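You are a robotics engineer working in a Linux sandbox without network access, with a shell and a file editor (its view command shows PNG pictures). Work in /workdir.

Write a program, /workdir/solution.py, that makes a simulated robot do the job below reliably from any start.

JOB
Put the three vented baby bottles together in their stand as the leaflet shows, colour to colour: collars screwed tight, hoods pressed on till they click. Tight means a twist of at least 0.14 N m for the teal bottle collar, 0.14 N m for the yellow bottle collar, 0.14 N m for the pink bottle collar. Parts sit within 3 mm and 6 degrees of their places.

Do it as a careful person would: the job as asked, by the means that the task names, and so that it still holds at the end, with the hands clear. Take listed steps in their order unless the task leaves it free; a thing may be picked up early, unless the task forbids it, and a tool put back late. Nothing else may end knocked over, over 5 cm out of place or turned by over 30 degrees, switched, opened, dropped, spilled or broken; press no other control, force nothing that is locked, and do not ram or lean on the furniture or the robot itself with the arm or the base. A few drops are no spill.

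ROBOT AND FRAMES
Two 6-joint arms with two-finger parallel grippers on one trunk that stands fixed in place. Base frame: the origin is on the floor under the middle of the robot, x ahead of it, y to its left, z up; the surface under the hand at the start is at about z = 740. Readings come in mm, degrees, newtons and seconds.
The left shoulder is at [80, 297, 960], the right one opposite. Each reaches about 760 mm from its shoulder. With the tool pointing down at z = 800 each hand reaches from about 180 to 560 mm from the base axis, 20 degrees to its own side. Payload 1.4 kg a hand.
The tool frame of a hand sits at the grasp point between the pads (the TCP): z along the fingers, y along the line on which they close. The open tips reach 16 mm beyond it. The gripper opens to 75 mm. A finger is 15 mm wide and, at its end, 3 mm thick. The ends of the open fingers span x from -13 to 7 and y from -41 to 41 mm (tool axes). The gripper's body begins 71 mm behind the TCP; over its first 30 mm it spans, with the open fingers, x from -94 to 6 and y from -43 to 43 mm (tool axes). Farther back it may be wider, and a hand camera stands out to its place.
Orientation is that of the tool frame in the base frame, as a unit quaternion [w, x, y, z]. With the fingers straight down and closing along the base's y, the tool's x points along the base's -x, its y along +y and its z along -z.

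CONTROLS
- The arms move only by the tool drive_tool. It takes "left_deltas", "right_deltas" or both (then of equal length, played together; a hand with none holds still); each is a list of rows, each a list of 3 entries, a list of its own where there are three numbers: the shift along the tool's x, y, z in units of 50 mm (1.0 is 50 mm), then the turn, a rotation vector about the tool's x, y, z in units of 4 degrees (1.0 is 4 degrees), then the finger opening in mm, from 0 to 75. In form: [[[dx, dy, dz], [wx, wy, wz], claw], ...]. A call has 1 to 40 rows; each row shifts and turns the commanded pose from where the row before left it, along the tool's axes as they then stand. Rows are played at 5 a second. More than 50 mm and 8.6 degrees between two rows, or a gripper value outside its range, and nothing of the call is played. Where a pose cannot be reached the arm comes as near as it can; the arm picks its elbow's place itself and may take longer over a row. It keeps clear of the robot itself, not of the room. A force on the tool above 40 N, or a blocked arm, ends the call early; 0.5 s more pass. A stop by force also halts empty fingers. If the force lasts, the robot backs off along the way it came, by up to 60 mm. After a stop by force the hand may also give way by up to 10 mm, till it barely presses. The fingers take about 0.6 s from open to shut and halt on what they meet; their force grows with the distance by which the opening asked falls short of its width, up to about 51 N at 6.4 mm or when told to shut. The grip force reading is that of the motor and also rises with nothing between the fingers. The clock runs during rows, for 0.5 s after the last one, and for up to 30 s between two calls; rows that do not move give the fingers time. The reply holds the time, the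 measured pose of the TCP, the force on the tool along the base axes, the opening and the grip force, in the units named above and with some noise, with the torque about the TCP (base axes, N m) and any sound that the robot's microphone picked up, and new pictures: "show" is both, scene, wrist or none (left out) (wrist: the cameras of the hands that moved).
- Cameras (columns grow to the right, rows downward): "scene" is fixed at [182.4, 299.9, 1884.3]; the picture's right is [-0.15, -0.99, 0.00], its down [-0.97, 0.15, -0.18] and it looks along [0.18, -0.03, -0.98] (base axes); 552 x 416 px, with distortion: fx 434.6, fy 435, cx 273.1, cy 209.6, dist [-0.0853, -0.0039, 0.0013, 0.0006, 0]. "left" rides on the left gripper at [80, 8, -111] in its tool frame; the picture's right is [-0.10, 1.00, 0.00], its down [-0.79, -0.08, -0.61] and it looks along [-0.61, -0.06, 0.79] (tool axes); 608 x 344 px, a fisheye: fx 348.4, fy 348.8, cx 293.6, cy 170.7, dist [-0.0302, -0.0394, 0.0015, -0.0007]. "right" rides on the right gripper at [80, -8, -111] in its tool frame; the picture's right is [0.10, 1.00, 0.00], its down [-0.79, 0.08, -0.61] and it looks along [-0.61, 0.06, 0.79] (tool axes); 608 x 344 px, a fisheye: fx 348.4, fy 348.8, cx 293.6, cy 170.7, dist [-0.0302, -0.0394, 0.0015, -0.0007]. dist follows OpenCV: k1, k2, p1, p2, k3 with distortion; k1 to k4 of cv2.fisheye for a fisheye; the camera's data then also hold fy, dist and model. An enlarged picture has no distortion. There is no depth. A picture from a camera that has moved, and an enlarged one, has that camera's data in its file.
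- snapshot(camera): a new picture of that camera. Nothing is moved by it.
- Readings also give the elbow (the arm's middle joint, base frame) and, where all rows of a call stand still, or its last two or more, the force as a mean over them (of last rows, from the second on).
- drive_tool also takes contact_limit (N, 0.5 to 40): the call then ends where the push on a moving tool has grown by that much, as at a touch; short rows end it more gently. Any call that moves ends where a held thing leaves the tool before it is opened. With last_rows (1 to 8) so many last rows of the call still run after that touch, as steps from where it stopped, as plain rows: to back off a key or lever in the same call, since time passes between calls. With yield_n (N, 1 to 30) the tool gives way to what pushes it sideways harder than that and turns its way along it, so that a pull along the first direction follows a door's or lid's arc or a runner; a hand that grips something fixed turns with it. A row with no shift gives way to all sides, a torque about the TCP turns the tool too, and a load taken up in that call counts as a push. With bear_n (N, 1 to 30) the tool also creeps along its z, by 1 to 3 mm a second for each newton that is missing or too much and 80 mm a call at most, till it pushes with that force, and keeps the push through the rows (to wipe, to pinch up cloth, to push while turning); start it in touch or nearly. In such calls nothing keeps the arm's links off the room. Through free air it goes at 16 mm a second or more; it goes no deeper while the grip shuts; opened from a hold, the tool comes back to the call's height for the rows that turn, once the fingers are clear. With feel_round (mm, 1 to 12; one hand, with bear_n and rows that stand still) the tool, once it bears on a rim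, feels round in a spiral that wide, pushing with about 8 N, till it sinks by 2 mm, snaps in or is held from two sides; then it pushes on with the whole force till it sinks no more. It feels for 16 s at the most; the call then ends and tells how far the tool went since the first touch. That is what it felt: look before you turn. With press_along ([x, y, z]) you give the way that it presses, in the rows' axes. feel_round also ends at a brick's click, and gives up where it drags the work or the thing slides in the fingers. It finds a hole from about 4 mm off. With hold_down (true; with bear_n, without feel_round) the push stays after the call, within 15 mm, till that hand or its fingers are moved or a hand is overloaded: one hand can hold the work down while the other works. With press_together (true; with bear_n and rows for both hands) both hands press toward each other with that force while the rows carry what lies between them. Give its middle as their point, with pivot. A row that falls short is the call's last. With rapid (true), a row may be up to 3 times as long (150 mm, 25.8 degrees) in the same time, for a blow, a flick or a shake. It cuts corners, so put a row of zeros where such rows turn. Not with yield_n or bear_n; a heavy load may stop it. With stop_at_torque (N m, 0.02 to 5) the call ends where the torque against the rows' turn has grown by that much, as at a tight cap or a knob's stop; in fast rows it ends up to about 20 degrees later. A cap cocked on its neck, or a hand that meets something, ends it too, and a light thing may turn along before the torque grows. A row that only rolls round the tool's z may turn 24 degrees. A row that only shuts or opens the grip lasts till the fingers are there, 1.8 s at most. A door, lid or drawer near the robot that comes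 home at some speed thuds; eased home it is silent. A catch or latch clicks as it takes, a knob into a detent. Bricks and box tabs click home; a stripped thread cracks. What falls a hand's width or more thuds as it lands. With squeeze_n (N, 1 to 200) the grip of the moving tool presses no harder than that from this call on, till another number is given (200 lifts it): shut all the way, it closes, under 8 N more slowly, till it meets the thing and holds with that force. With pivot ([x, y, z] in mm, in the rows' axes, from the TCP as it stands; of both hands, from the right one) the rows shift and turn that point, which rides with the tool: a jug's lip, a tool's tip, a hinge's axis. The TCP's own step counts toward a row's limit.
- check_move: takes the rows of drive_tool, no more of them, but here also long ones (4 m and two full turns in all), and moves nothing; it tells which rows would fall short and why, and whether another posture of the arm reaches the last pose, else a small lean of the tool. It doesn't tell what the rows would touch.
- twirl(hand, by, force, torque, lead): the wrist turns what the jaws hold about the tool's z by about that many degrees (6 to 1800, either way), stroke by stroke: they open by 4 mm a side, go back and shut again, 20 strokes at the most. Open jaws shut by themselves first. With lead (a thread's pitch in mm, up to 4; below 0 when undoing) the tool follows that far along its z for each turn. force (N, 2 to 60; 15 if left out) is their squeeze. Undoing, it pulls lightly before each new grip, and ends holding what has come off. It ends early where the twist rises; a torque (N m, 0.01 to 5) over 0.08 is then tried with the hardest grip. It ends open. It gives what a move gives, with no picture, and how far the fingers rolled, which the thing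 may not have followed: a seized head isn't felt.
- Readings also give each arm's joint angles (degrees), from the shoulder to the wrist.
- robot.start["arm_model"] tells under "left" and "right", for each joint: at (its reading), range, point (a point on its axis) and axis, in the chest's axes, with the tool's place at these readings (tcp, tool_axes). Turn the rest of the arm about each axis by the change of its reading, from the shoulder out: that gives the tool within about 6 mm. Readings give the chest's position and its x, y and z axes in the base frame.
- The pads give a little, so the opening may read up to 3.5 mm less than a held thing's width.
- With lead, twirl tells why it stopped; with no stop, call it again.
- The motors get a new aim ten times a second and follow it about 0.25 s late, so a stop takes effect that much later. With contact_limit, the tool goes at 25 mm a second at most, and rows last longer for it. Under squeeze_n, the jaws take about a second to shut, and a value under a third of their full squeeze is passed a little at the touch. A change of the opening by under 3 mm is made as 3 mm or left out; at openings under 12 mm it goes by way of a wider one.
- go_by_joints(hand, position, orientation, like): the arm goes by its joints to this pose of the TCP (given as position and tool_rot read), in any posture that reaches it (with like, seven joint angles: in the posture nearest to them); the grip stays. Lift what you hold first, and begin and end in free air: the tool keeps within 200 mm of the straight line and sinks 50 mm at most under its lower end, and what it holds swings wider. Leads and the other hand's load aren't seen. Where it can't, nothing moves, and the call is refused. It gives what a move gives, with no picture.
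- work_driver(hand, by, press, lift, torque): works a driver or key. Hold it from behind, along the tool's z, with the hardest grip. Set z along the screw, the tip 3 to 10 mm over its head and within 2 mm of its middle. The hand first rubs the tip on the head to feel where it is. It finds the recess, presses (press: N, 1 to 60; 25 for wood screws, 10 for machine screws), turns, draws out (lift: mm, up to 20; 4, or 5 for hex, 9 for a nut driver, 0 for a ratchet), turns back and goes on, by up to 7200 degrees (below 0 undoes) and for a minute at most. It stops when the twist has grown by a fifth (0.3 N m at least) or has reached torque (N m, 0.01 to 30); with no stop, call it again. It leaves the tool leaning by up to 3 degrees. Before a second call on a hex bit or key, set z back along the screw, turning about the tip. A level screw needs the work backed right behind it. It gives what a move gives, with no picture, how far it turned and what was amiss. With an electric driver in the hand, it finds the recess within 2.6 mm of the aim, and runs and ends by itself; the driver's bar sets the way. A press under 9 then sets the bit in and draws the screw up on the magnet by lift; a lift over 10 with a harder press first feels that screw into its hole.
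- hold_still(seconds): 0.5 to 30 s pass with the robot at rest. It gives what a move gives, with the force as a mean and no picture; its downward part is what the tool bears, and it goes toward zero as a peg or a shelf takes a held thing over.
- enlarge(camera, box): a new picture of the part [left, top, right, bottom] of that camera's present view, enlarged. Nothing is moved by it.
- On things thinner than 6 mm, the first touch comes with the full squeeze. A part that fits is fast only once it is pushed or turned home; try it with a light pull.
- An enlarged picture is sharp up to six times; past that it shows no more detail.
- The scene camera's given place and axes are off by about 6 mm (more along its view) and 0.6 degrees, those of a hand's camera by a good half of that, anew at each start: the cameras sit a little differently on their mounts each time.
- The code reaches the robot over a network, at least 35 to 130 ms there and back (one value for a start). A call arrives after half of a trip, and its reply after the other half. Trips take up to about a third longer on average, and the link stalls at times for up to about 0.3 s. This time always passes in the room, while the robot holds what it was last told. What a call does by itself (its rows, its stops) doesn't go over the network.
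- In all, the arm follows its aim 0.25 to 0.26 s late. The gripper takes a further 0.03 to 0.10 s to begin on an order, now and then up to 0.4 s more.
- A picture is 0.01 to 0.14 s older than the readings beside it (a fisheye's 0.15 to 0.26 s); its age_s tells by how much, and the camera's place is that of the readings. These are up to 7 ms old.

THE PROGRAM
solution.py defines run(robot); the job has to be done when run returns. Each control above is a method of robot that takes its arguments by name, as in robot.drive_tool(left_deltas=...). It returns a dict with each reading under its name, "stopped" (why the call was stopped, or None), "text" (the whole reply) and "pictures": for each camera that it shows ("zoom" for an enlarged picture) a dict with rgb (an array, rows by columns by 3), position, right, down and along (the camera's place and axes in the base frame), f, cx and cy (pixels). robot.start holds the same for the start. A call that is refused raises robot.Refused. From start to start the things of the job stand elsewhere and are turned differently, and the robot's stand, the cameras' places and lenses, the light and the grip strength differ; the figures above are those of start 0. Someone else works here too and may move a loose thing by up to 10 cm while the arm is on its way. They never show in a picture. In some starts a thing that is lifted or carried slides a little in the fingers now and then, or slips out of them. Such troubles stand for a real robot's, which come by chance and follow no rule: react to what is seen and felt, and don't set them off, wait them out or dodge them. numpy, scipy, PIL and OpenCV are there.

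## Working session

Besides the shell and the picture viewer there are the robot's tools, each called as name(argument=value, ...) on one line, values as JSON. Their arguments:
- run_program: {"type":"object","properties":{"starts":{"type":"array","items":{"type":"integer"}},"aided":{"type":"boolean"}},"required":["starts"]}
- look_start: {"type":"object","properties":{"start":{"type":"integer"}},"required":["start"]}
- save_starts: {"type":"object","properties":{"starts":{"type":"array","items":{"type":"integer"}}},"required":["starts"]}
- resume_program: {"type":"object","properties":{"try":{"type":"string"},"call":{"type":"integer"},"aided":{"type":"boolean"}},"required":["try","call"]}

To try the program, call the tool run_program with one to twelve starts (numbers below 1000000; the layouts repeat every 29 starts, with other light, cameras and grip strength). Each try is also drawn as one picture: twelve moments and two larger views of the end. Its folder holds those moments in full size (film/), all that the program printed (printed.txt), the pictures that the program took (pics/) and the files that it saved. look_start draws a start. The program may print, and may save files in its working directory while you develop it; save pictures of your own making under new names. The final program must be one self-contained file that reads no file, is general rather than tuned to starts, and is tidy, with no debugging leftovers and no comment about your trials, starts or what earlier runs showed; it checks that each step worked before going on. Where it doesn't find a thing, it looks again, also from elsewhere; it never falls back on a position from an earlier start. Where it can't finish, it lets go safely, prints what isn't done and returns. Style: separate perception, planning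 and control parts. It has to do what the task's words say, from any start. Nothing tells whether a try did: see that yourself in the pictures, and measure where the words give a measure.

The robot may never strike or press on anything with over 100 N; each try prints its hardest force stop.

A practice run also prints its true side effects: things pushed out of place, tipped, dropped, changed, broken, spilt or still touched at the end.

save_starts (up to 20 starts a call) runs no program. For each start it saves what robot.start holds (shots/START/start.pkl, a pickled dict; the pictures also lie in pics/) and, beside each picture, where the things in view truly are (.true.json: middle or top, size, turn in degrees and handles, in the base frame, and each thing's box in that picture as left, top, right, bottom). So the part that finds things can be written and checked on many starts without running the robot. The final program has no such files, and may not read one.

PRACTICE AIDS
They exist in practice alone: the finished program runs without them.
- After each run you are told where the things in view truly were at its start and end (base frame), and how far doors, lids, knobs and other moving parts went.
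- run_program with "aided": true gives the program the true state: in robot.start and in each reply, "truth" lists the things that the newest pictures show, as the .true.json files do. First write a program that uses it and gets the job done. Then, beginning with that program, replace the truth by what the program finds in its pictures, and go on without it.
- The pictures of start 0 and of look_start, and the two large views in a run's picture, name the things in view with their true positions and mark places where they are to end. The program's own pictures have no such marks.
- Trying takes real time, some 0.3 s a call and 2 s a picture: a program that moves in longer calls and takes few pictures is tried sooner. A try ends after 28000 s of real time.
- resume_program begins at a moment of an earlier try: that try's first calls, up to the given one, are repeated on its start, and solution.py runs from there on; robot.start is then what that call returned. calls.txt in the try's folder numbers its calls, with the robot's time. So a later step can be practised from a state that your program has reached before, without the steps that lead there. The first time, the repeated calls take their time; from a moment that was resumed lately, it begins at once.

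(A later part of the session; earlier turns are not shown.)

```bash
cd /workdir && cat src/h_job.py
```

```text
# ======================================================================================
# Control, part 2: the skills. Each checks its outcome and raises Setback if it failed.
# ======================================================================================

class Hands:
    RUN_DOWN = 570 * DEG
    SCREW_PUSH = 11.0
    TIGHT = 0.55
    SCREWED_SEAT = 104.0

    def __init__(self, rig, eyes, planner):
        self.rig, self.arms, self.eyes, self.planner = rig, rig.arms, eyes, planner
        self.last_handled = None

    def other(self, arm):
        return self.arms["left" if arm.side == "right" else "right"]

    def go(self, arm, goal, more=()):
        arm.travel(self.planner.route(arm, goal, more))

    def park(self, arm):
        goal = (WAITING if arm.held else PARKED)[arm.side]
        if np.abs(arm.q - goal).max() > 5 * DEG:
            self.go(arm, goal)

    def use(self, side):
        self.park(self.other(self.arms[side]))
        return self.arms[side]

    def inspect(self, arm, landmark, near):
        """Makes sure from well above that a loose part or a well is still where it was."""
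        self.last_handled = arm, landmark
        for q in self.planner.vantages(arm, landmark, near)[:2]:
            self.go(arm, q)
            self.eyes.look(arm)
            if landmark in self.eyes.confirmed or landmark not in self.eyes.merits:
                break
        if landmark not in self.eyes.confirmed:
            for body in self.eyes.known("well") if landmark.kind == "well" else [landmark]:
                self.eyes.forget(body)
            raise Setback(f"the {landmark} is not where it was")

    def reach_for(self, arm, part, held, axes):
        """Brings the open fingers round a part; returns the part as measured on the way."""
        tcp, axes = carrying(held, part, axes)
        arm.grip(opening_for(part))
        self.go(arm, arm.model.joints(tcp - APPROACH * axes[:, 2], axes))
        view = self.eyes.look(arm)
        seen = self.eyes.locate(view, part, 0 if stands(part) else 4 * DEG)
        if seen is None:
            self.eyes.forget(part)
            raise Setback(f"the {part} is not to be seen in front of the hand")
        tcp, axes = carrying(held, seen, axes)
        arm.glide(tcp + 2 * UP, axes)
        arm.settle(PINCH, tcp + axes @ PINCH, 1.8, 1.5)
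        return seen

    def close_on(self, arm, part):
        how = HANDLING[part.kind]
        arm.grip(how.width + 7)
        arm.grip(0, how.squeeze)
        if not self.grips(arm, part):
            raise Setback(f"the fingers missed the {part}")

    def grips(self, arm, part):
        return arm.claw == 0 and 0.55 * HANDLING[part.kind].width < arm.gap < HANDLING[part.kind].width + 5

    def leave(self, arm, part):
        """Opens the fingers and draws them back along themselves."""
        arm.grip(opening_for(part))
        arm.held = None
        tcp, axes = arm.pose()
        arm.glide(tcp - APPROACH * axes[:, 2] + 2 * UP, axes)

    def pick(self, move, well=None):
        """Picks up a loose part, or the top one out of a well."""
        arm, part = self.use(move.side), move.part
        _, axes = self.planner.stance(arm.side, move.held, part)
        self.inspect(arm, well or part, arm.model.joints(*carrying(move.held, part, axes)))
        part = well.contents()[-1] if well else part
        if part.colour != move.held.colour:
            raise Setback(f"the {move.held} has turned out to be {part.colour}")
        seen = self.reach_for(arm, part, move.held, self.planner.stance(arm.side, move.held, part)[1])
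        self.close_on(arm, part)
        tcp, axes = arm.pose()
        arm.held = arm.taken = centred(seen.within(tcp, axes))
        if well:
            well.stack.pop()
        self.eyes.forget(part)
        arm.glide(tcp + way_out(part, axes), axes)
        return arm

    def put_down(self, arm, spot):
        """Stands the held part on the table."""
        _, axes = self.planner.stance(arm.side, arm.held, spot)
        for height in (70, 14):
            tcp, axes = carrying(arm.held, spot.moved(spot.foot + height * UP), axes)
            if height == 70:
                self.go(arm, arm.model.joints(tcp, axes))
            else:
                arm.glide(tcp, axes)
            self.eyes.refit_held(self.eyes.look(arm), arm)
        arm.glide(*carrying(arm.held, spot.moved(spot.foot - 2.5 * UP), axes), pace=5)
        part = spot.moved(np.r_[arm.where(arm.held.foot)[:2], spot.foot[2]])
        self.last_handled = arm, part
        self.leave(arm, part)
        self.eyes.note(part, 3, (2, 2, 0.3))

    def sight_seat(self, arm, well):
        """Measures the held part and, if the picture has room for it, its seat; returns the seat."""
        view = self.eyes.look(arm)
        if not self.eyes.refit_held(view, arm):
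            raise Setback(f"the {arm.held} is not to be seen in the fingers")
        if well not in self.eyes.merits:
            raise Setback(f"the {well} is not where it was")
        return self.eyes.seat(view, well, arm.held)

    def insert(self, arm, well):
        """Sets the held part into a well, or onto what the well holds."""
        how = HANDLING[arm.held.kind]
        seat = arm.held.moved(well.at(how.seat), UP)
        _, axes = self.planner.stance(arm.side, arm.held, seat)
        self.inspect(arm, well, arm.model.joints(*carrying(arm.held, seat, axes)))
        seat = seat.moved(well.at(how.seat))
        tcp, axes = carrying(arm.held, seat, self.planner.stance(arm.side, arm.held, seat)[1])
        self.go(arm, arm.model.joints(tcp + way_out(seat, axes), axes))
        self.sight_seat(arm, well)
        self.rig.heard = ""
        for beyond in (0, 0, 1.3, -1.3):
            home = self.lower(arm, well, axes, beyond)
            if seat.kind == "hood":
                home = "snap" in self.rig.heard or home and self.press_home(arm)
            if home:
                break
        if seat.kind == "hood" and not home:
            raise Setback(f"the {seat} doesn't click")
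        well.stack.append(seat.moved(how.seat * UP))
        self.last_handled = arm, seat
        self.leave(arm, seat)
        self.eyes.atlas.loosen(well, (1, 1, 0))
        if seat.kind != "hood":
            self.check_seated(arm, well)

    def lower(self, arm, well, axes, beyond):
        """Lines the held part up over its seat, or a little beyond, and lets it down; tells whether it is home."""
        how, aside = HANDLING[arm.held.kind], beyond * unit(axes[:, 0] * [-1, -1, 0])
        arm.glide(*carrying(arm.held, arm.held.moved(well.at(how.seat + how.narrow + 9), UP), axes), pace=8)
        for _ in range(2):
            mouth = self.sight_seat(arm, well).at(how.mouth) + aside
            if not arm.settle(arm.held.at(how.mouth), mouth + how.narrow * UP, 1.5 if how.narrow > 20 else 0.7):
                break
        if how.narrow > 20:
            arm.sink(arm.held.foot, mouth[2] + how.narrow - 5)
            arm.glide(*carrying(arm.held, arm.held.moved(mouth - 3 * UP, UP), axes), pace=6)
        else:
            arm.sink(arm.held.at(how.mouth), mouth[2] - 4)
        seat = self.sight_seat(arm, well)
        return misfit(arm.held.carried(*arm.pose()), seat, squeezed=True) < 1

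    def press_home(self, arm):
        """Pushes the held hood down harder and harder until it clicks."""
        q = arm.q
        arm.grip(0, 42)
        for force in (12, 18, 23, 27, 31, 34):
            arm.follow([q, q], push=[force - 3, force])
            if "snap" in self.rig.heard:
                break
        arm.follow([arm.q] * 3, push=[0.6 * force, 0.25 * force, 0])
        return "snap" in self.rig.heard

    def check_seated(self, arm, well):
        """Looks whether the top part in a well sits as it should; if in doubt, from other sides too."""
        part, sightings = well.contents()[-1], [self.eyes.audit(self.eyes.look(arm), well)]
        if not sightings[0] or sightings[0].misfit > 0.65:
            for q in self.planner.vantages(arm, part, arm.q):
                if sum(map(bool, sightings)) < 3:
                    self.go(arm, q)
                    sightings.append(self.eyes.audit(self.eyes.look(arm), well))
        sightings = sorted(filter(None, sightings), key=lambda sighting: sighting.misfit)
        if not sightings or np.median([sighting.misfit for sighting in sightings]) > 1:
            well.stack.pop()
            if sightings:
                self.eyes.note(sightings[len(sightings) // 2].part, 3, (2, 2, 2))
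            raise Setback(f"the {part} doesn't sit right")

    def run_down(self, well):
        """Screws a collar down its bottle's neck in the stand, stroke by stroke."""
        collar = well.contents()[-1]
        side, held, axes, stroke = self.planner.screwing(collar)
        arm = self.use(side)
        self.inspect(arm, well, arm.model.joints(*carrying(held, collar, axes)))
        collar = self.reach_for(arm, well.contents()[-1], held, axes)
        top, bottom = collar.at(HANDLING["collar"].grip), well.at(self.SCREWED_SEAT + HANDLING["collar"].grip)
        strokes = int(np.ceil(self.RUN_DOWN / stroke))
        for k in range(strokes):
            self.close_on(arm, collar)
            centre = np.r_[top[:2], max(top[2] - 5 * k / strokes, bottom[2])]
            arm.orbit(centre, UP, stroke, self.SCREW_PUSH, 5 / strokes, axes)
            arm.follow([arm.q] * 2)
            if k + 1 < strokes:
                arm.grip(opening_for(collar))
                centre[2] = max(centre[2] - 5 / strokes, bottom[2])
                arm.orbit(centre, UP, -stroke, start=rot_z(-stroke) @ axes)
                arm.settle(PINCH, centre, 2.0, 2.0)
        self.leave(arm, collar)
        view = self.eyes.look(arm)
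        bottle = self.eyes.locate(view, well.contents()[0])
        seen = self.eyes.locate(view, collar.moved(collar.at(-3)), 2 * DEG)
        if not (bottle and seen):
            raise Setback(f"the {collar} is not to be seen on its bottle")
        well.stack[-1].foot = well.stack[0].foot + (seen.foot - bottle.foot) * UP
        if well.stack[-1].foot[2] > self.SCREWED_SEAT + 2.5:
            raise Setback(f"the {collar} hasn't gone down its thread")
        self.eyes.unite(well.colour)

    def tighten(self, arm):
        """Has the other hand hold the bottle, and turns the collar until it stops hard."""
        helper = self.other(arm)
        place, axes, stroke, held, helper_axes = self.planner.meeting(arm, helper)
        self.go(arm, arm.model.joints(*carrying(arm.held, place, axes)))
        self.eyes.refit_held(self.eyes.look(arm), arm)
        tcp, axes = arm.pose()
        bottle, hand = arm.held.carried(tcp, axes), tcp + hand_points(arm.side, WIDEST) @ axes.T
        goal, helper_axes = carrying(held, bottle, helper_axes)
        helper.grip(WIDEST)
        self.go(helper, helper.model.joints(goal - APPROACH * helper_axes[:, 2], helper_axes), [hand, bottle.points(2.5)])
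        helper.glide(goal, helper_axes)
        helper.settle(PINCH, goal + helper_axes @ PINCH, 2.5, 2.5)
        try:
            helper.grip(59)
            helper.grip(0, 40)
            if not self.grips(helper, bottle):
                raise Setback(f"the second hand missed the {bottle}")
            arm.grip(0, 42)
            return self.turn_to_stop(arm, bottle.axis, stroke)
        finally:
            if self.grips(arm, bottle):
                self.leave(helper, bottle.moved(bottle.foot))
                self.go(helper, PARKED[helper.side], [hand, bottle.points(2.5)])
            elif self.grips(helper, bottle):
                arm.held = None
                helper.held = helper.taken = bottle.within(*helper.pose())

    def turn_to_stop(self, arm, axis, stroke):
        centre, start = arm.where(PINCH), arm.pose()[1]
        for _ in range(5):
            for angle in np.arange(0, stroke, 5 * DEG):
                arm.orbit(centre, axis, 5 * DEG, start=turn(-angle * axis) @ start)
                if arm.moment @ axis > self.TIGHT:
                    arm.follow([arm.q] * 2)
                    return
            arm.grip(66)
            arm.orbit(centre, axis, -stroke, start=turn(-stroke * axis) @ start)
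            arm.settle(PINCH, centre, 2.0, 2.0)
            self.close_on(arm, arm.held)
        raise Setback(f"the collar of the {arm.held} doesn't come tight")

    def recover(self):
        """After a setback: notes what has left the fingers, and takes the hands up and away from the things."""
        for arm in self.arms.values():
            if arm.held and not self.grips(arm, arm.held):
                self.last_handled = arm, resting(arm.held, arm.where(PINCH)[:2])
                arm.held = None
            if not arm.held:
                arm.grip(max(arm.claw, min(arm.gap + 18, WIDEST)))
            if arm.where(PINCH)[2] < 930:
                arm.travel(np.clip(arm.q + np.linspace(0, 9, 4)[1:, None] * Planner.RAISE, JOINT_LOW, JOINT_HIGH), pace=14)


# ======================================================================================
# The job: the leaflet's steps in their order, each for all three bottles.
# ======================================================================================

class Job:
    STEPS = ("bottle", "vent", "teat", "collar", "hood")
    PATIENCE = 14

    def __init__(self, robot):
        atlas = Atlas()
        self.rig = Rig(robot, atlas.models)
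        self.eyes = Eyes(robot, self.rig.arms, atlas)
        self.planner = Planner(self.eyes, self.rig.arms)
        self.hands = Hands(self.rig, self.eyes, self.planner)
        self.tight, self.unfound = set(), 0

    def done(self, step, colour):
        kinds = [part.kind for part in self.eyes.stacks[colour]]
        if step == "collar":
            return "capped" in kinds and colour in self.tight
        return step in kinds or step != "hood" and ("capped", colour) in self.eyes.inventory

    def undone(self):
        return [(step, colour) for step in self.STEPS for colour in COLOURS if not self.done(step, colour)]

    def carry_out(self):
        self.survey()
        setbacks = collections.Counter()
        while self.undone() and max(setbacks.values(), default=0) < self.PATIENCE:
            step = self.undone()[0][0]
            try:
                self.advance(step)
            except Setback as setback:
                setbacks[step] += 1
                print(f"Trying again: {setback}.")
                self.hands.recover()

    def survey(self):
        for arm in self.rig.arms.values():
            arm.travel(np.linspace(arm.q, PARKED[arm.side], 9))
        views = [self.eyes.look(survey=True)]
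        self.eyes.slabs = sum(find_fixtures(views), [])
        for arm in self.rig.arms.values():
            for q in LOOKOUTS[arm.side]:
                arm.travel(np.linspace(arm.q, q, 9))
                views.append(self.eyes.look(arm, survey=True))
            arm.travel(np.linspace(arm.q, PARKED[arm.side], 9))
        self.eyes.slabs = sum(find_fixtures(views), [])

    def lookouts(self):
        """Cameras and postures for a search: first round the part last handled, then all over the table."""
        if self.hands.last_handled:
            arm, part = self.hands.last_handled
            for q in self.planner.vantages(arm, part, arm.q):
                yield arm, q
        yield None, None
        for arm in self.rig.arms.values():
            for q in [WAITING[arm.side]] if arm.held else LOOKOUTS[arm.side]:
                yield arm, q

    def search(self):
        for arm, q in self.lookouts():
            if not self.eyes.missing():
                return
            if arm:
                self.hands.go(self.hands.use(arm.side), q)
            else:
                for arm_in_the_way in self.rig.arms.values():
                    self.hands.park(arm_in_the_way)
            self.eyes.look(arm, toppled=True)

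    def advance(self, step):
        """Does the next thing that this step of the leaflet needs."""
        if len(self.eyes.missing()) > self.unfound:
            self.search()
        self.unfound = len(self.eyes.missing())
        wells = [self.eyes.well(colour) for colour in COLOURS if not self.done(step, colour)]
        if None in wells:
            self.unfound = 0
            raise Setback("the stand is not to be seen")
        wells.sort(key=lambda well: -well.foot[0])
        for arm in self.rig.arms.values():
            if arm.held:
                return self.deliver(arm, [well for well in wells if takes(well, arm.held)])
        for well in wells:
            if step == "collar" and top_of(well) == "collar":
                return self.hands.run_down(well)
            if step == "collar" and top_of(well) == "capped":
                grips = self.planner.grips(well.contents()[-1])
                return self.hands.pick(self.planner.move(well.contents()[-1], grips, grips), well)
        self.fetch(step, wells)

    def candidates(self, kind, well, count):
        if kind == "bottle":
            self.name_bottles()
        return self.eyes.known(kind, well.colour)[:1] if kind not in ("vent", "teat") else self.eyes.known(kind)[:count]

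    def name_bottles(self):
        """Gives the last bottle the colour that is left over, and looks again at those whose band wasn't seen."""
        bottles = self.eyes.known("bottle")
        named = {body.colour for body in bottles + self.eyes.stacked() if body.kind == "bottle"}
        nameless = [body for body in bottles if not body.colour]
        if len(nameless) == 1 and len(set(COLOURS) - named) == 1:
            nameless[0].colour, = set(COLOURS) - named
        elif nameless and set(COLOURS) - named:
            arm = self.hands.use("left" if nameless[0].foot[1] > 0 else "right")
            self.hands.inspect(arm, nameless[0], arm.q)
            raise Setback("a bottle's colour wasn't known")

    def fetch(self, step, wells):
        errands, homes = [], {}
        for rank, well in enumerate(wells):
            kind = "capped" if step == "collar" and not well.stack else step
            seat = Body(kind, None if kind in ("vent", "teat") else well.colour, well.at(HANDLING[kind].seat))
            errands += [(part, seat, 3 * rank) for part in self.candidates(kind, well, len(wells))]
            homes[seat] = well
        if not errands:
            self.unfound = 0
            raise Setback(f"no {step} is to be seen")
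        move, seat = self.planner.best_move(errands)
        arm = self.hands.pick(move)
        if move.spot:
            self.hands.put_down(arm, move.spot)
        else:
            self.deliver(arm, [homes[seat]])

    def deliver(self, arm, wells):
        """Takes the part in a hand to one of these wells, or failing that stands it on the table."""
        if arm.held.kind == "capped" and arm.held.colour not in self.tight:
            self.hands.tighten(arm)
            self.tight.add(arm.held.colour)
        for well in wells:
            seat = arm.held.moved(well.at(HANDLING[arm.held.kind].seat), UP)
            if self.planner.stance(arm.side, arm.held, seat)[0] < 60:
                return self.hands.insert(arm, well)
        self.hands.put_down(arm, self.planner.stopover(arm))

    def stand_back(self):
        for arm in self.rig.arms.values():
            if arm.held:
                self.hands.put_down(arm, self.planner.stopover(arm))
            self.hands.park(arm)

    def report(self):
        undone = [f"{colour} {step}" for step, colour in self.undone()]
        print("Not done: " + ", ".join(undone) + "." if undone else "All three bottles are put together.")


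def run(robot):
    job = Job(robot)
    for phase in (job.carry_out, job.stand_back):
        try:
            phase()
        except (Setback, robot.Refused) as trouble:
            print(f"Stopping: {trouble}.")
    job.report()
```

```bash
cd /workdir && cat src/e_eyes.py && sed -n 1,140p src/b_vision.py
```

```text
# ======================================================================================
# Perception, part 4: taking pictures and keeping track of every part.
# ======================================================================================

INVENTORY = [(kind, colour) for kind in ("well", "collar", "hood") for colour in COLOURS] \
    + [(kind, None) for kind in ("bottle", "vent", "teat")] * 3

Handling = collections.namedtuple("Handling", "grip width squeeze seat entry narrow mouth slack")
Handling.__doc__ = """How a part is held and where it goes.

grip, width, squeeze: the height at which it is pinched, its width there, and the force on it (N).
seat: the height of its foot in the stand; entry: how far above that it is clear of what lies below;
narrow: how far above that the close fit begins; mouth: the height on the part of the rim that enters that fit;
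slack: how much higher than its seat it may seem and still be home.
"""
HANDLING = {"bottle": Handling(64.0, 52.0, 25, 8.0, 24.0, 22.0, 0.0, 5.0),
            "vent": Handling(84.5, 14.0, 15, 44.0, 72.0, 4.0, 68.0, 1.8),
            "teat": Handling(10.5, 30.4, 8, 118.0, 13.0, 2.5, 0.0, 1.8),
            "collar": Handling(9.5, 49.0, 25, 109.0, 49.0, 8.0, 0.0, 3.0),
            "capped": Handling(105.5, 49.0, 35, 8.0, 24.0, 22.0, 0.0, 5.0),
            "hood": Handling(13.0, 50.5, 30, 120.0, 38.0, 3.0, 0.0, 2.0)}
RESTS_ON = {"bottle": None, "vent": "bottle", "teat": "vent", "collar": "teat", "capped": None, "hood": "capped"}

Sighting = collections.namedtuple("Sighting", "misfit part")


def top_of(well):
    return well.stack[-1].kind if well.stack else None


def takes(well, part):
    """Whether a part is the one that goes into a well next."""
    return part.kind != "well" and part.colour in (None, well.colour) and RESTS_ON[part.kind] == top_of(well)


def misfit(part, seat, squeezed=False):
    """How badly a part sits on its seat; under 1 is good. A squeezed teat stays a little above it until let go."""
    how = HANDLING[part.kind]
    above, aside = (part.at(how.mouth) - seat.at(how.mouth))[2], flat_distance(part.at(how.mouth), seat.foot)
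    slack = 4 if squeezed and part.kind == "teat" and aside < 1.3 else how.slack
    return max(above / slack, aside / 3.5, angle_between(part.axis, UP) / ((4.5 if squeezed else 3.8) * DEG))


def at_likely_distance(seen, expected, height, eye):
    """A picture tells distance poorly, so a part that is roughly where it was expected is drawn that way along the ray."""
    ray, off = unit(seen.at(height) - eye), seen.at(height) - expected.at(height)
    weights, trust = np.array([0.8, 0.8, 2.0]) ** -2, 1.6 ** -2
    step = -(off * weights) @ ray / ((ray * weights) @ ray + trust)
    return seen.moved(seen.foot + step * ray) if (off + step * ray) ** 2 @ weights + trust * step ** 2 < 8 else seen


class Eyes:
    """Knows what is where: the loose parts and wells (in the atlas), what the wells hold, and the fixtures."""

    def __init__(self, robot, arms, atlas):
        self.robot, self.arms, self.atlas = robot, arms, atlas
        self.stacks = {colour: [] for colour in COLOURS}
        self.inventory = list(INVENTORY)
        self.slabs, self.merits, self.confirmed = [], {}, []

    def known(self, kind, colour=None):
        """The loose parts or wells of a kind, the surest first."""
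        bodies = [body for body in self.atlas.bodies if body.kind == kind and colour in (None, body.colour)]
        return sorted(bodies, key=lambda body: -self.merits[body])

    def well(self, colour):
        return next(iter(self.known("well", colour)), None)

    def held(self):
        return [arm.held.carried(*arm.pose()) for arm in self.arms.values() if arm.held]

    def stacked(self):
        return [part for well in self.known("well") for part in well.contents()]

    def things(self):
        return self.atlas.bodies + self.stacked() + self.slabs

    def note(self, body, merit=1.0, spread=(30, 30, 0.3)):
        if body.kind == "well":
            body.stack = self.stacks[body.colour]
        self.atlas.add(body, spread)
        self.merits[body] = merit

    def forget(self, body):
        if body in self.merits:
            self.atlas.remove(body)
            del self.merits[body]

    def patterns(self, entries):
        return [Body(kind, colour, np.zeros(3), stack=self.stacks[colour] if kind == "well" else ())
                for kind, colour in dict.fromkeys(entries)]

    def missing(self):
        """Patterns of the parts that haven't been seen in one place at least twice."""
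        present = [body for body in self.atlas.bodies if self.merits[body] > 1]
        present += [part for stack in self.stacks.values() for part in stack] + self.held()
        return self.patterns((kind, colour) for kind, colour in self.inventory if self.inventory.count((kind, colour))
                             > sum(body.kind == kind and colour in (None, body.colour) for body in present))

    def unite(self, colour):
        """From now on a bottle and what is screwed onto it count as one part."""
        for entry in (("bottle", None), ("vent", None), ("teat", None), ("collar", colour)):
            self.inventory.remove(entry)
        self.inventory.append(("capped", colour))
        self.stacks[colour][:] = [Body("capped", colour, self.stacks[colour][0].foot)]

    def scene_view(self):
        """The scene camera's picture of the table, put together from enlarged tiles."""
        whole = View(self.robot.start["pictures"]["scene"])
        corners = whole.project(list(itertools.product((150, 480, 820), (-550, 100, 750), (TABLE, TABLE + 120))))
        low, high = np.maximum(corners.min(0), 0), np.minimum(corners.max(0), whole.size)
        cuts = [np.linspace(a, b, int((b - a) / 220) + 2) for a, b in zip(low, high)]
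        boxes = [np.clip([left - 8, top - 8, right + 8, bottom + 8], 0, np.tile(whole.size, 2))
                 for left, right in zip(cuts[0], cuts[0][1:]) for top, bottom in zip(cuts[1], cuts[1][1:])]
        view = View(mosaic([self.robot.enlarge(camera="scene", box=box.astype(int).tolist())["pictures"]["zoom"]
                            for box in boxes]))
        return view, SceneCamera(view)

    def hand_view(self, arm, calibrate):
        picture = self.robot.snapshot(camera=arm.side)["pictures"][arm.side]
        if calibrate:
            self.atlas.learn_mount(arm.side, picture, arm.gap)
        return View(picture), HandCamera(arm.side, arm.q, arm.slack)

    def look(self, arm=None, survey=False, toppled=False):
        """Takes a picture with a hand's camera or the scene's and brings the knowledge up to date by it."""
        view, camera = self.hand_view(arm, survey) if arm else self.scene_view()
        view.eye, view.axes = camera.pose(self.atlas.state[Atlas.COLUMNS[camera.name]])
        if arm:
            hide_fingers(view, *arm.pose(), arm.gap)
        self.atlas.orient(view, camera, self.things() + self.held())
        self.confirmed = self.review(view, camera, 10 if arm and not survey else 30)
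        self.discover(view, camera, self.confirmed, self.patterns(self.inventory) if survey else self.missing(), toppled)
        if toppled:
            self.search_seats(view)
        return view

    def review(self, view, camera, most):
        """Learns from the parts that are where they were, and forgets those where the bare table shows."""
        screens = self.things() + self.held()
        confirmed = self.atlas.learn(view, camera, screens, most)
        for body in self.atlas.landmarks(view):
            others = besides(screens, body)
            if body in confirmed and not miscoloured(view, body, others):
                self.merits[body] += 1
                if body.kind == "bottle":
                    body.colour = band_colour(view, body, others) or body.colour
            elif body in confirmed or (colour_share(view, body, others, view.palette().maps["table"]) or 0) > 0.7:
                self.forget(body)
        return [body for body in confirmed if body in self.merits]

    def discover(self, view, camera, confirmed, wanted, toppled):
        """Searches a view for parts; a find replaces a part of its kind that wasn't confirmed in that spot."""
        if not wanted:
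            return
        doubtful = [body for body in self.atlas.landmarks(view) if body not in confirmed]
        known = besides(self.atlas.bodies, *doubtful) + self.stacked() + self.held()
        found = find_parts(Plan([view]), wanted, known, self.slabs, toppled)
        for body, merit in found.items():
            rivals = [other for other in doubtful if other in self.merits and material(other) == material(body)
                      and overlap_in(view, body, other)]
            if all(self.merits[rival] < 2.5 for rival in rivals) and not any(
                    clash(body, other) for other in besides(self.atlas.bodies, *rivals)):
                for rival in rivals:
                    self.forget(rival)
                if body.kind == "bottle":
                    body.colour = band_colour(view, body, known + besides(found, body))
                self.note(body, merit, (30, 30, 0.3 if stands(body) else 2))
        self.confirmed += self.atlas.learn(view, camera, self.things() + self.held(), among=list(found))

    def screens(self, part):
        """All things but the one that stands for this part."""
        return [thing for thing in self.things() + self.held() if not (
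            isinstance(thing, Body) and thing.kind == part.kind and np.allclose(thing.foot, part.foot, atol=9))]

    def locate(self, view, guess, sway=0.0, spread=(3, 3, 2)):
        """A close measurement of a part that is about where it is thought to be, or None if it doesn't show there."""
        others = self.screens(guess)
        near, far = (Fit(view, start, others, spread, sway) for start in (guess, confirm(view, guess, others)[1]))
        fit = far if far.quality > near.quality + 0.1 else near
        return fit.body if fit.quality > 0.5 and fit.count >= 25 else None

    def seat(self, view, well, part):
        """Where a part belongs in a well, going by the bottle under it where the view shows that."""
        base = well.contents()[0] if well.stack and part.kind not in ("bottle", "capped") else well
        seen = self.locate(view, base, spread=(1.5, 1.5, 1)) or base
        return part.moved(seen.at(HANDLING[part.kind].seat - (base.foot - well.foot)[2]), UP)

    def find_on_seat(self, view, seat):
        """The part that is on a seat, askew or not, or None."""
        others = self.screens(seat)
        turns = [np.zeros(3)] + [tilt * DEG * heading(k * 45 * DEG) for tilt in (9, 18) for k in range(8)]
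        shifts = np.array(list(itertools.product((-4, -2, 0, 2, 4), (-4, -2, 0, 2, 4), np.arange(-4, 13, 1.5))))
        fit = seek(view, seat, others, turns, shifts, (2, 2, 3), HANDLING[seat.kind].mouth)
        coloured = (colour_share(view, fit.body, others, view.palette().maps[material(seat)]) or 0) > 0.5
        return fit.body if fit.quality > (0.55 if coloured else 0.75) and fit.count >= 25 else None

    def audit(self, view, well):
        """The top part in a well as a view shows it and how badly it sits, or None if it doesn't show."""
        seat = self.seat(view, well, well.stack[-1])
        seen = self.find_on_seat(view, seat)
        return seen and Sighting(misfit(seen, seat), seen)

    def search_seats(self, view):
        """Notes as loose any missing part that has dropped onto its seat."""
        for well, part in itertools.product(self.known("well"), self.missing()):
            if takes(well, part):
                seen = self.find_on_seat(view, self.seat(view, well, part))
                if seen and not any(body.kind == seen.kind and clash(body, seen) for body in self.atlas.bodies):
                    self.note(seen, 0.9, (2, 2, 2))

    def refit_held(self, view, arm):
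        """Measures how the part sits in the fingers, allowing that it has slid or swung; tells whether it could."""
        tcp, axes = arm.pose()
        known, across = arm.held.carried(tcp, axes), axes[:, 1]
        pinched_at = (PINCH - arm.held.foot) @ arm.held.axis
        give = max(1 - arm.gap / HANDLING["teat"].width, 0) * (known.kind == "teat")
        shifts = np.arange(-6, 12.1)[:, None, None] * -UP + np.array([-2, 0, 2])[:, None] * np.cross(across, UP)
        fit = seek(view, known, self.things(), np.arange(-50, 51, 5)[:, None] * DEG * across, shifts.reshape(-1, 3),
                   (1, 1, 2), pinched_at, np.eye(3) - give * np.outer(across, across))
        if fit.quality > 0.5:
            arm.held = at_likely_distance(fit.body, arm.taken.carried(tcp, axes), pinched_at, view.eye).within(tcp, axes)
        return fit.quality > 0.5

# ======================================================================================
# Perception, part 1: pictures, the shapes of the parts, and fitting the one to the other.
# ======================================================================================

class View:
    """A picture and the pose of the camera that took it."""

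    def __init__(self, picture):
        self.rgb = picture["rgb"]
        self.size = np.array(self.rgb.shape[1::-1])
        self.focal = np.array([picture["f"], picture.get("fy", picture["f"])])
        self.centre = np.array([picture["cx"], picture["cy"]])
        self.lens, self.distortion = picture.get("model"), picture.get("dist")
        self.eye = np.array(picture["position"], float)
        u, _, v = np.linalg.svd(np.array([picture["right"], picture["down"], picture["along"]]).T)
        self.axes = u @ v
        self.lab = cv2.cvtColor(self.rgb.astype(np.float32) / 255, cv2.COLOR_RGB2Lab)
        self.hidden = np.zeros(self.rgb.shape[:2], np.float32)
        self._slopes = self._palette = None

    def project(self, points):
        return self.project_own((np.asarray(points, float) - self.eye) @ self.axes)

    def project_own(self, points):
        """Pixels of points given in the camera's own axes."""
        xy = points[..., :2] / np.maximum(points[..., 2:], 1e-3)
        r2, k = (xy ** 2).sum(-1, keepdims=True), self.distortion
        if self.lens == "fisheye":
            r = np.sqrt(r2) + 1e-9
            t = np.minimum(np.arctan(r), 1.25)
            xy = xy / r * t * (1 + t ** 2 * (k[0] + t ** 2 * (k[1] + t ** 2 * (k[2] + t ** 2 * k[3]))))
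        elif self.lens == "radial":
            r2, x, y = np.minimum(r2, 1.5), xy[..., :1], xy[..., 1:]
            xy = xy * (1 + r2 * (k[0] + r2 * (k[1] + r2 * k[4]))) + np.concatenate(
                [2 * k[2] * x * y + k[3] * (r2 + 2 * x * x), k[2] * (r2 + 2 * y * y) + 2 * k[3] * x * y], -1)
        return xy * self.focal + self.centre

    def shift(self, step):
        self.eye, self.axes = self.eye + step[:3], turn(step[3:]) @ self.axes

    def shows(self, pixels, margin=0):
        return ((pixels >= margin) & (pixels <= self.size - 1 - margin)).all(-1)

    def clear(self, pixels, margin=0):
        """Whether these pixels are in the picture and not covered by the robot."""
        return self.shows(pixels, margin) & (sample(self.hidden, pixels) < 0.1)

    def pixel_size(self, point):
        return np.linalg.norm(point - self.eye) / self.focal[0]

    def pull(self, points, normals):
        """How far each point's pixel moves along its normal for 1 mm along the three axes."""
        moved = self.project(points[:, None] + 0.01 * np.eye(3)) - self.project(points)[:, None]
        return np.einsum("nij,nj->ni", moved, normals) / 0.01

    def leverage(self, edges):
        """How far each edge's pixel moves across the edge for a shift and a turn of the camera."""
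        pull = self.pull(edges.points, edges.across)
        return -np.hstack([pull, np.cross(edges.points - self.eye, pull)])

    def slopes(self):
        if self._slopes is None:
            smooth = cv2.GaussianBlur(self.lab, (0, 0), 1.2)
            self._slopes = cv2.Sobel(smooth, cv2.CV_32F, 1, 0) / 8, cv2.Sobel(smooth, cv2.CV_32F, 0, 1) / 8
        return self._slopes

    def palette(self):
        self._palette = self._palette or Palette(self)
        return self._palette

    def hide(self, corners, margin):
        """Marks the convex body with these corners as covering the picture."""
        between = np.linspace(0, 1, 5)[:, None, None, None]
        points = (corners[:, None] * between + corners[None] * (1 - between)).reshape(-1, 3)
        points = points[(points - self.eye) @ self.axes[:, 2] > 10]
        if len(points):
            hull = cv2.convexHull(np.clip(self.project(points), -3000, 3000).astype(np.int32))
            cv2.fillConvexPoly(self.hidden, hull, 1.0)
            cv2.polylines(self.hidden, [hull], True, 1.0, 2 * margin + 1)


def sample(image, pixels):
    """The image's values at pixels of any array shape."""
    flat = np.asarray(pixels, np.float32).reshape(-1, 2)
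    padded = np.zeros((len(flat) // 1024 + 1, 1024, 2), np.float32)
    padded.reshape(-1, 2)[:len(flat)] = flat
    values = cv2.remap(image, padded, None, cv2.INTER_LINEAR, borderMode=cv2.BORDER_REPLICATE)
    return values.reshape((-1,) + image.shape[2:])[:len(flat)].reshape(pixels.shape[:-1] + image.shape[2:])


INNER, SMOOTH, CREASE = -1, 0, 1


class Shape:
    """A solid of revolution. Its profile runs (radius, height, kind of corner) out, up and in again."""

    def __init__(self, profile):
        profile = np.array(profile, float)
        self.corners, self.kinds = profile[:, :2], profile[:, 2]
        self.radius, self.height = self.corners.max(0)
        self.sides = np.roll(self.corners, -1, 0) - self.corners
        self.normals = unit(self.sides[:, ::-1] * [1, -1])
        section = np.zeros((int(self.height * 4) + 12, int(self.radius * 4) + 12), np.uint8)
        cv2.fillPoly(section, [np.round((self.corners * 4 + [0, 4]) * 16).astype(np.int32)], 1, shift=4)
        self.section = cv2.erode(section, np.ones((3, 3), np.uint8), borderType=cv2.BORDER_REPLICATE) > 0

    def contains(self, points):
        column = (np.hypot(points[..., 0], points[..., 1]) * 4 + 0.5).astype(int)
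        row = (points[..., 2] * 4 + 4.5).astype(int)
        return self.section[np.clip(row, 0, len(self.section) - 1), np.minimum(column, self.section.shape[1] - 1)]

    def edges(self, eye, spacing):
        """Points, tangents and normals of the edges that face the eye, and which of them are outline."""
        away, bearing = np.hypot(eye[0], eye[1]) + 1e-9, np.arctan2(eye[1], eye[0])
        rows = []
        for i, (r, h) in enumerate(self.corners):
            if self.kinds[i] == INNER:
                continue
            count = max(8, int(2 * np.pi * r / spacing))
            angles = (np.arange(count) + 0.5) * 2 * np.pi / count
            below, above = (n[0] * (away * np.cos(angles) - r) + n[1] * (eye[2] - h) > 0
                            for n in (self.normals[i - 1], self.normals[i]))
            keep = (below ^ above) | (below & above & (self.kinds[i] == CREASE))
            normal = unit(self.normals[i - 1] + self.normals[i])
            rows += [(r, h, a, *normal, 0, 1, 0, outline) for a, outline in zip(angles[keep], (below ^ above)[keep])]
            normal, side = self.normals[i], self.sides[i]
            if self.kinds[(i + 1) % len(self.kinds)] != INNER and normal[0] > 0.05:
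                cosine = (normal[0] * r - normal[1] * (eye[2] - h)) / (normal[0] * away)
                count = int(np.linalg.norm(side) / spacing + 0.7) if abs(cosine) < 1 else 0
                rows += [(*(self.corners[i] + side * (k + 0.5) / count), sign * np.arccos(cosine), *normal,
                          side[0], 0, side[1], 1) for k in range(count) for sign in (-1, 1)]
        r, h, angle, normal_out, normal_up, along_out, along_round, along_up, outline = np.array(rows).T[..., None]
        out = np.hstack([np.cos(angle + bearing), np.sin(angle + bearing), 0 * angle])
        tangents = unit(along_out * out + along_round * np.cross(UP, out) + along_up * UP)
        return r * out + h * UP, tangents, normal_out * out + normal_up * UP, outline[:, 0] > 0


SHAPES = {
    "well": Shape([(0, 0, INNER), (31, 0, INNER), (31, 7, CREASE), (31, 31.2, CREASE), (30.2, 32, SMOOTH),
```

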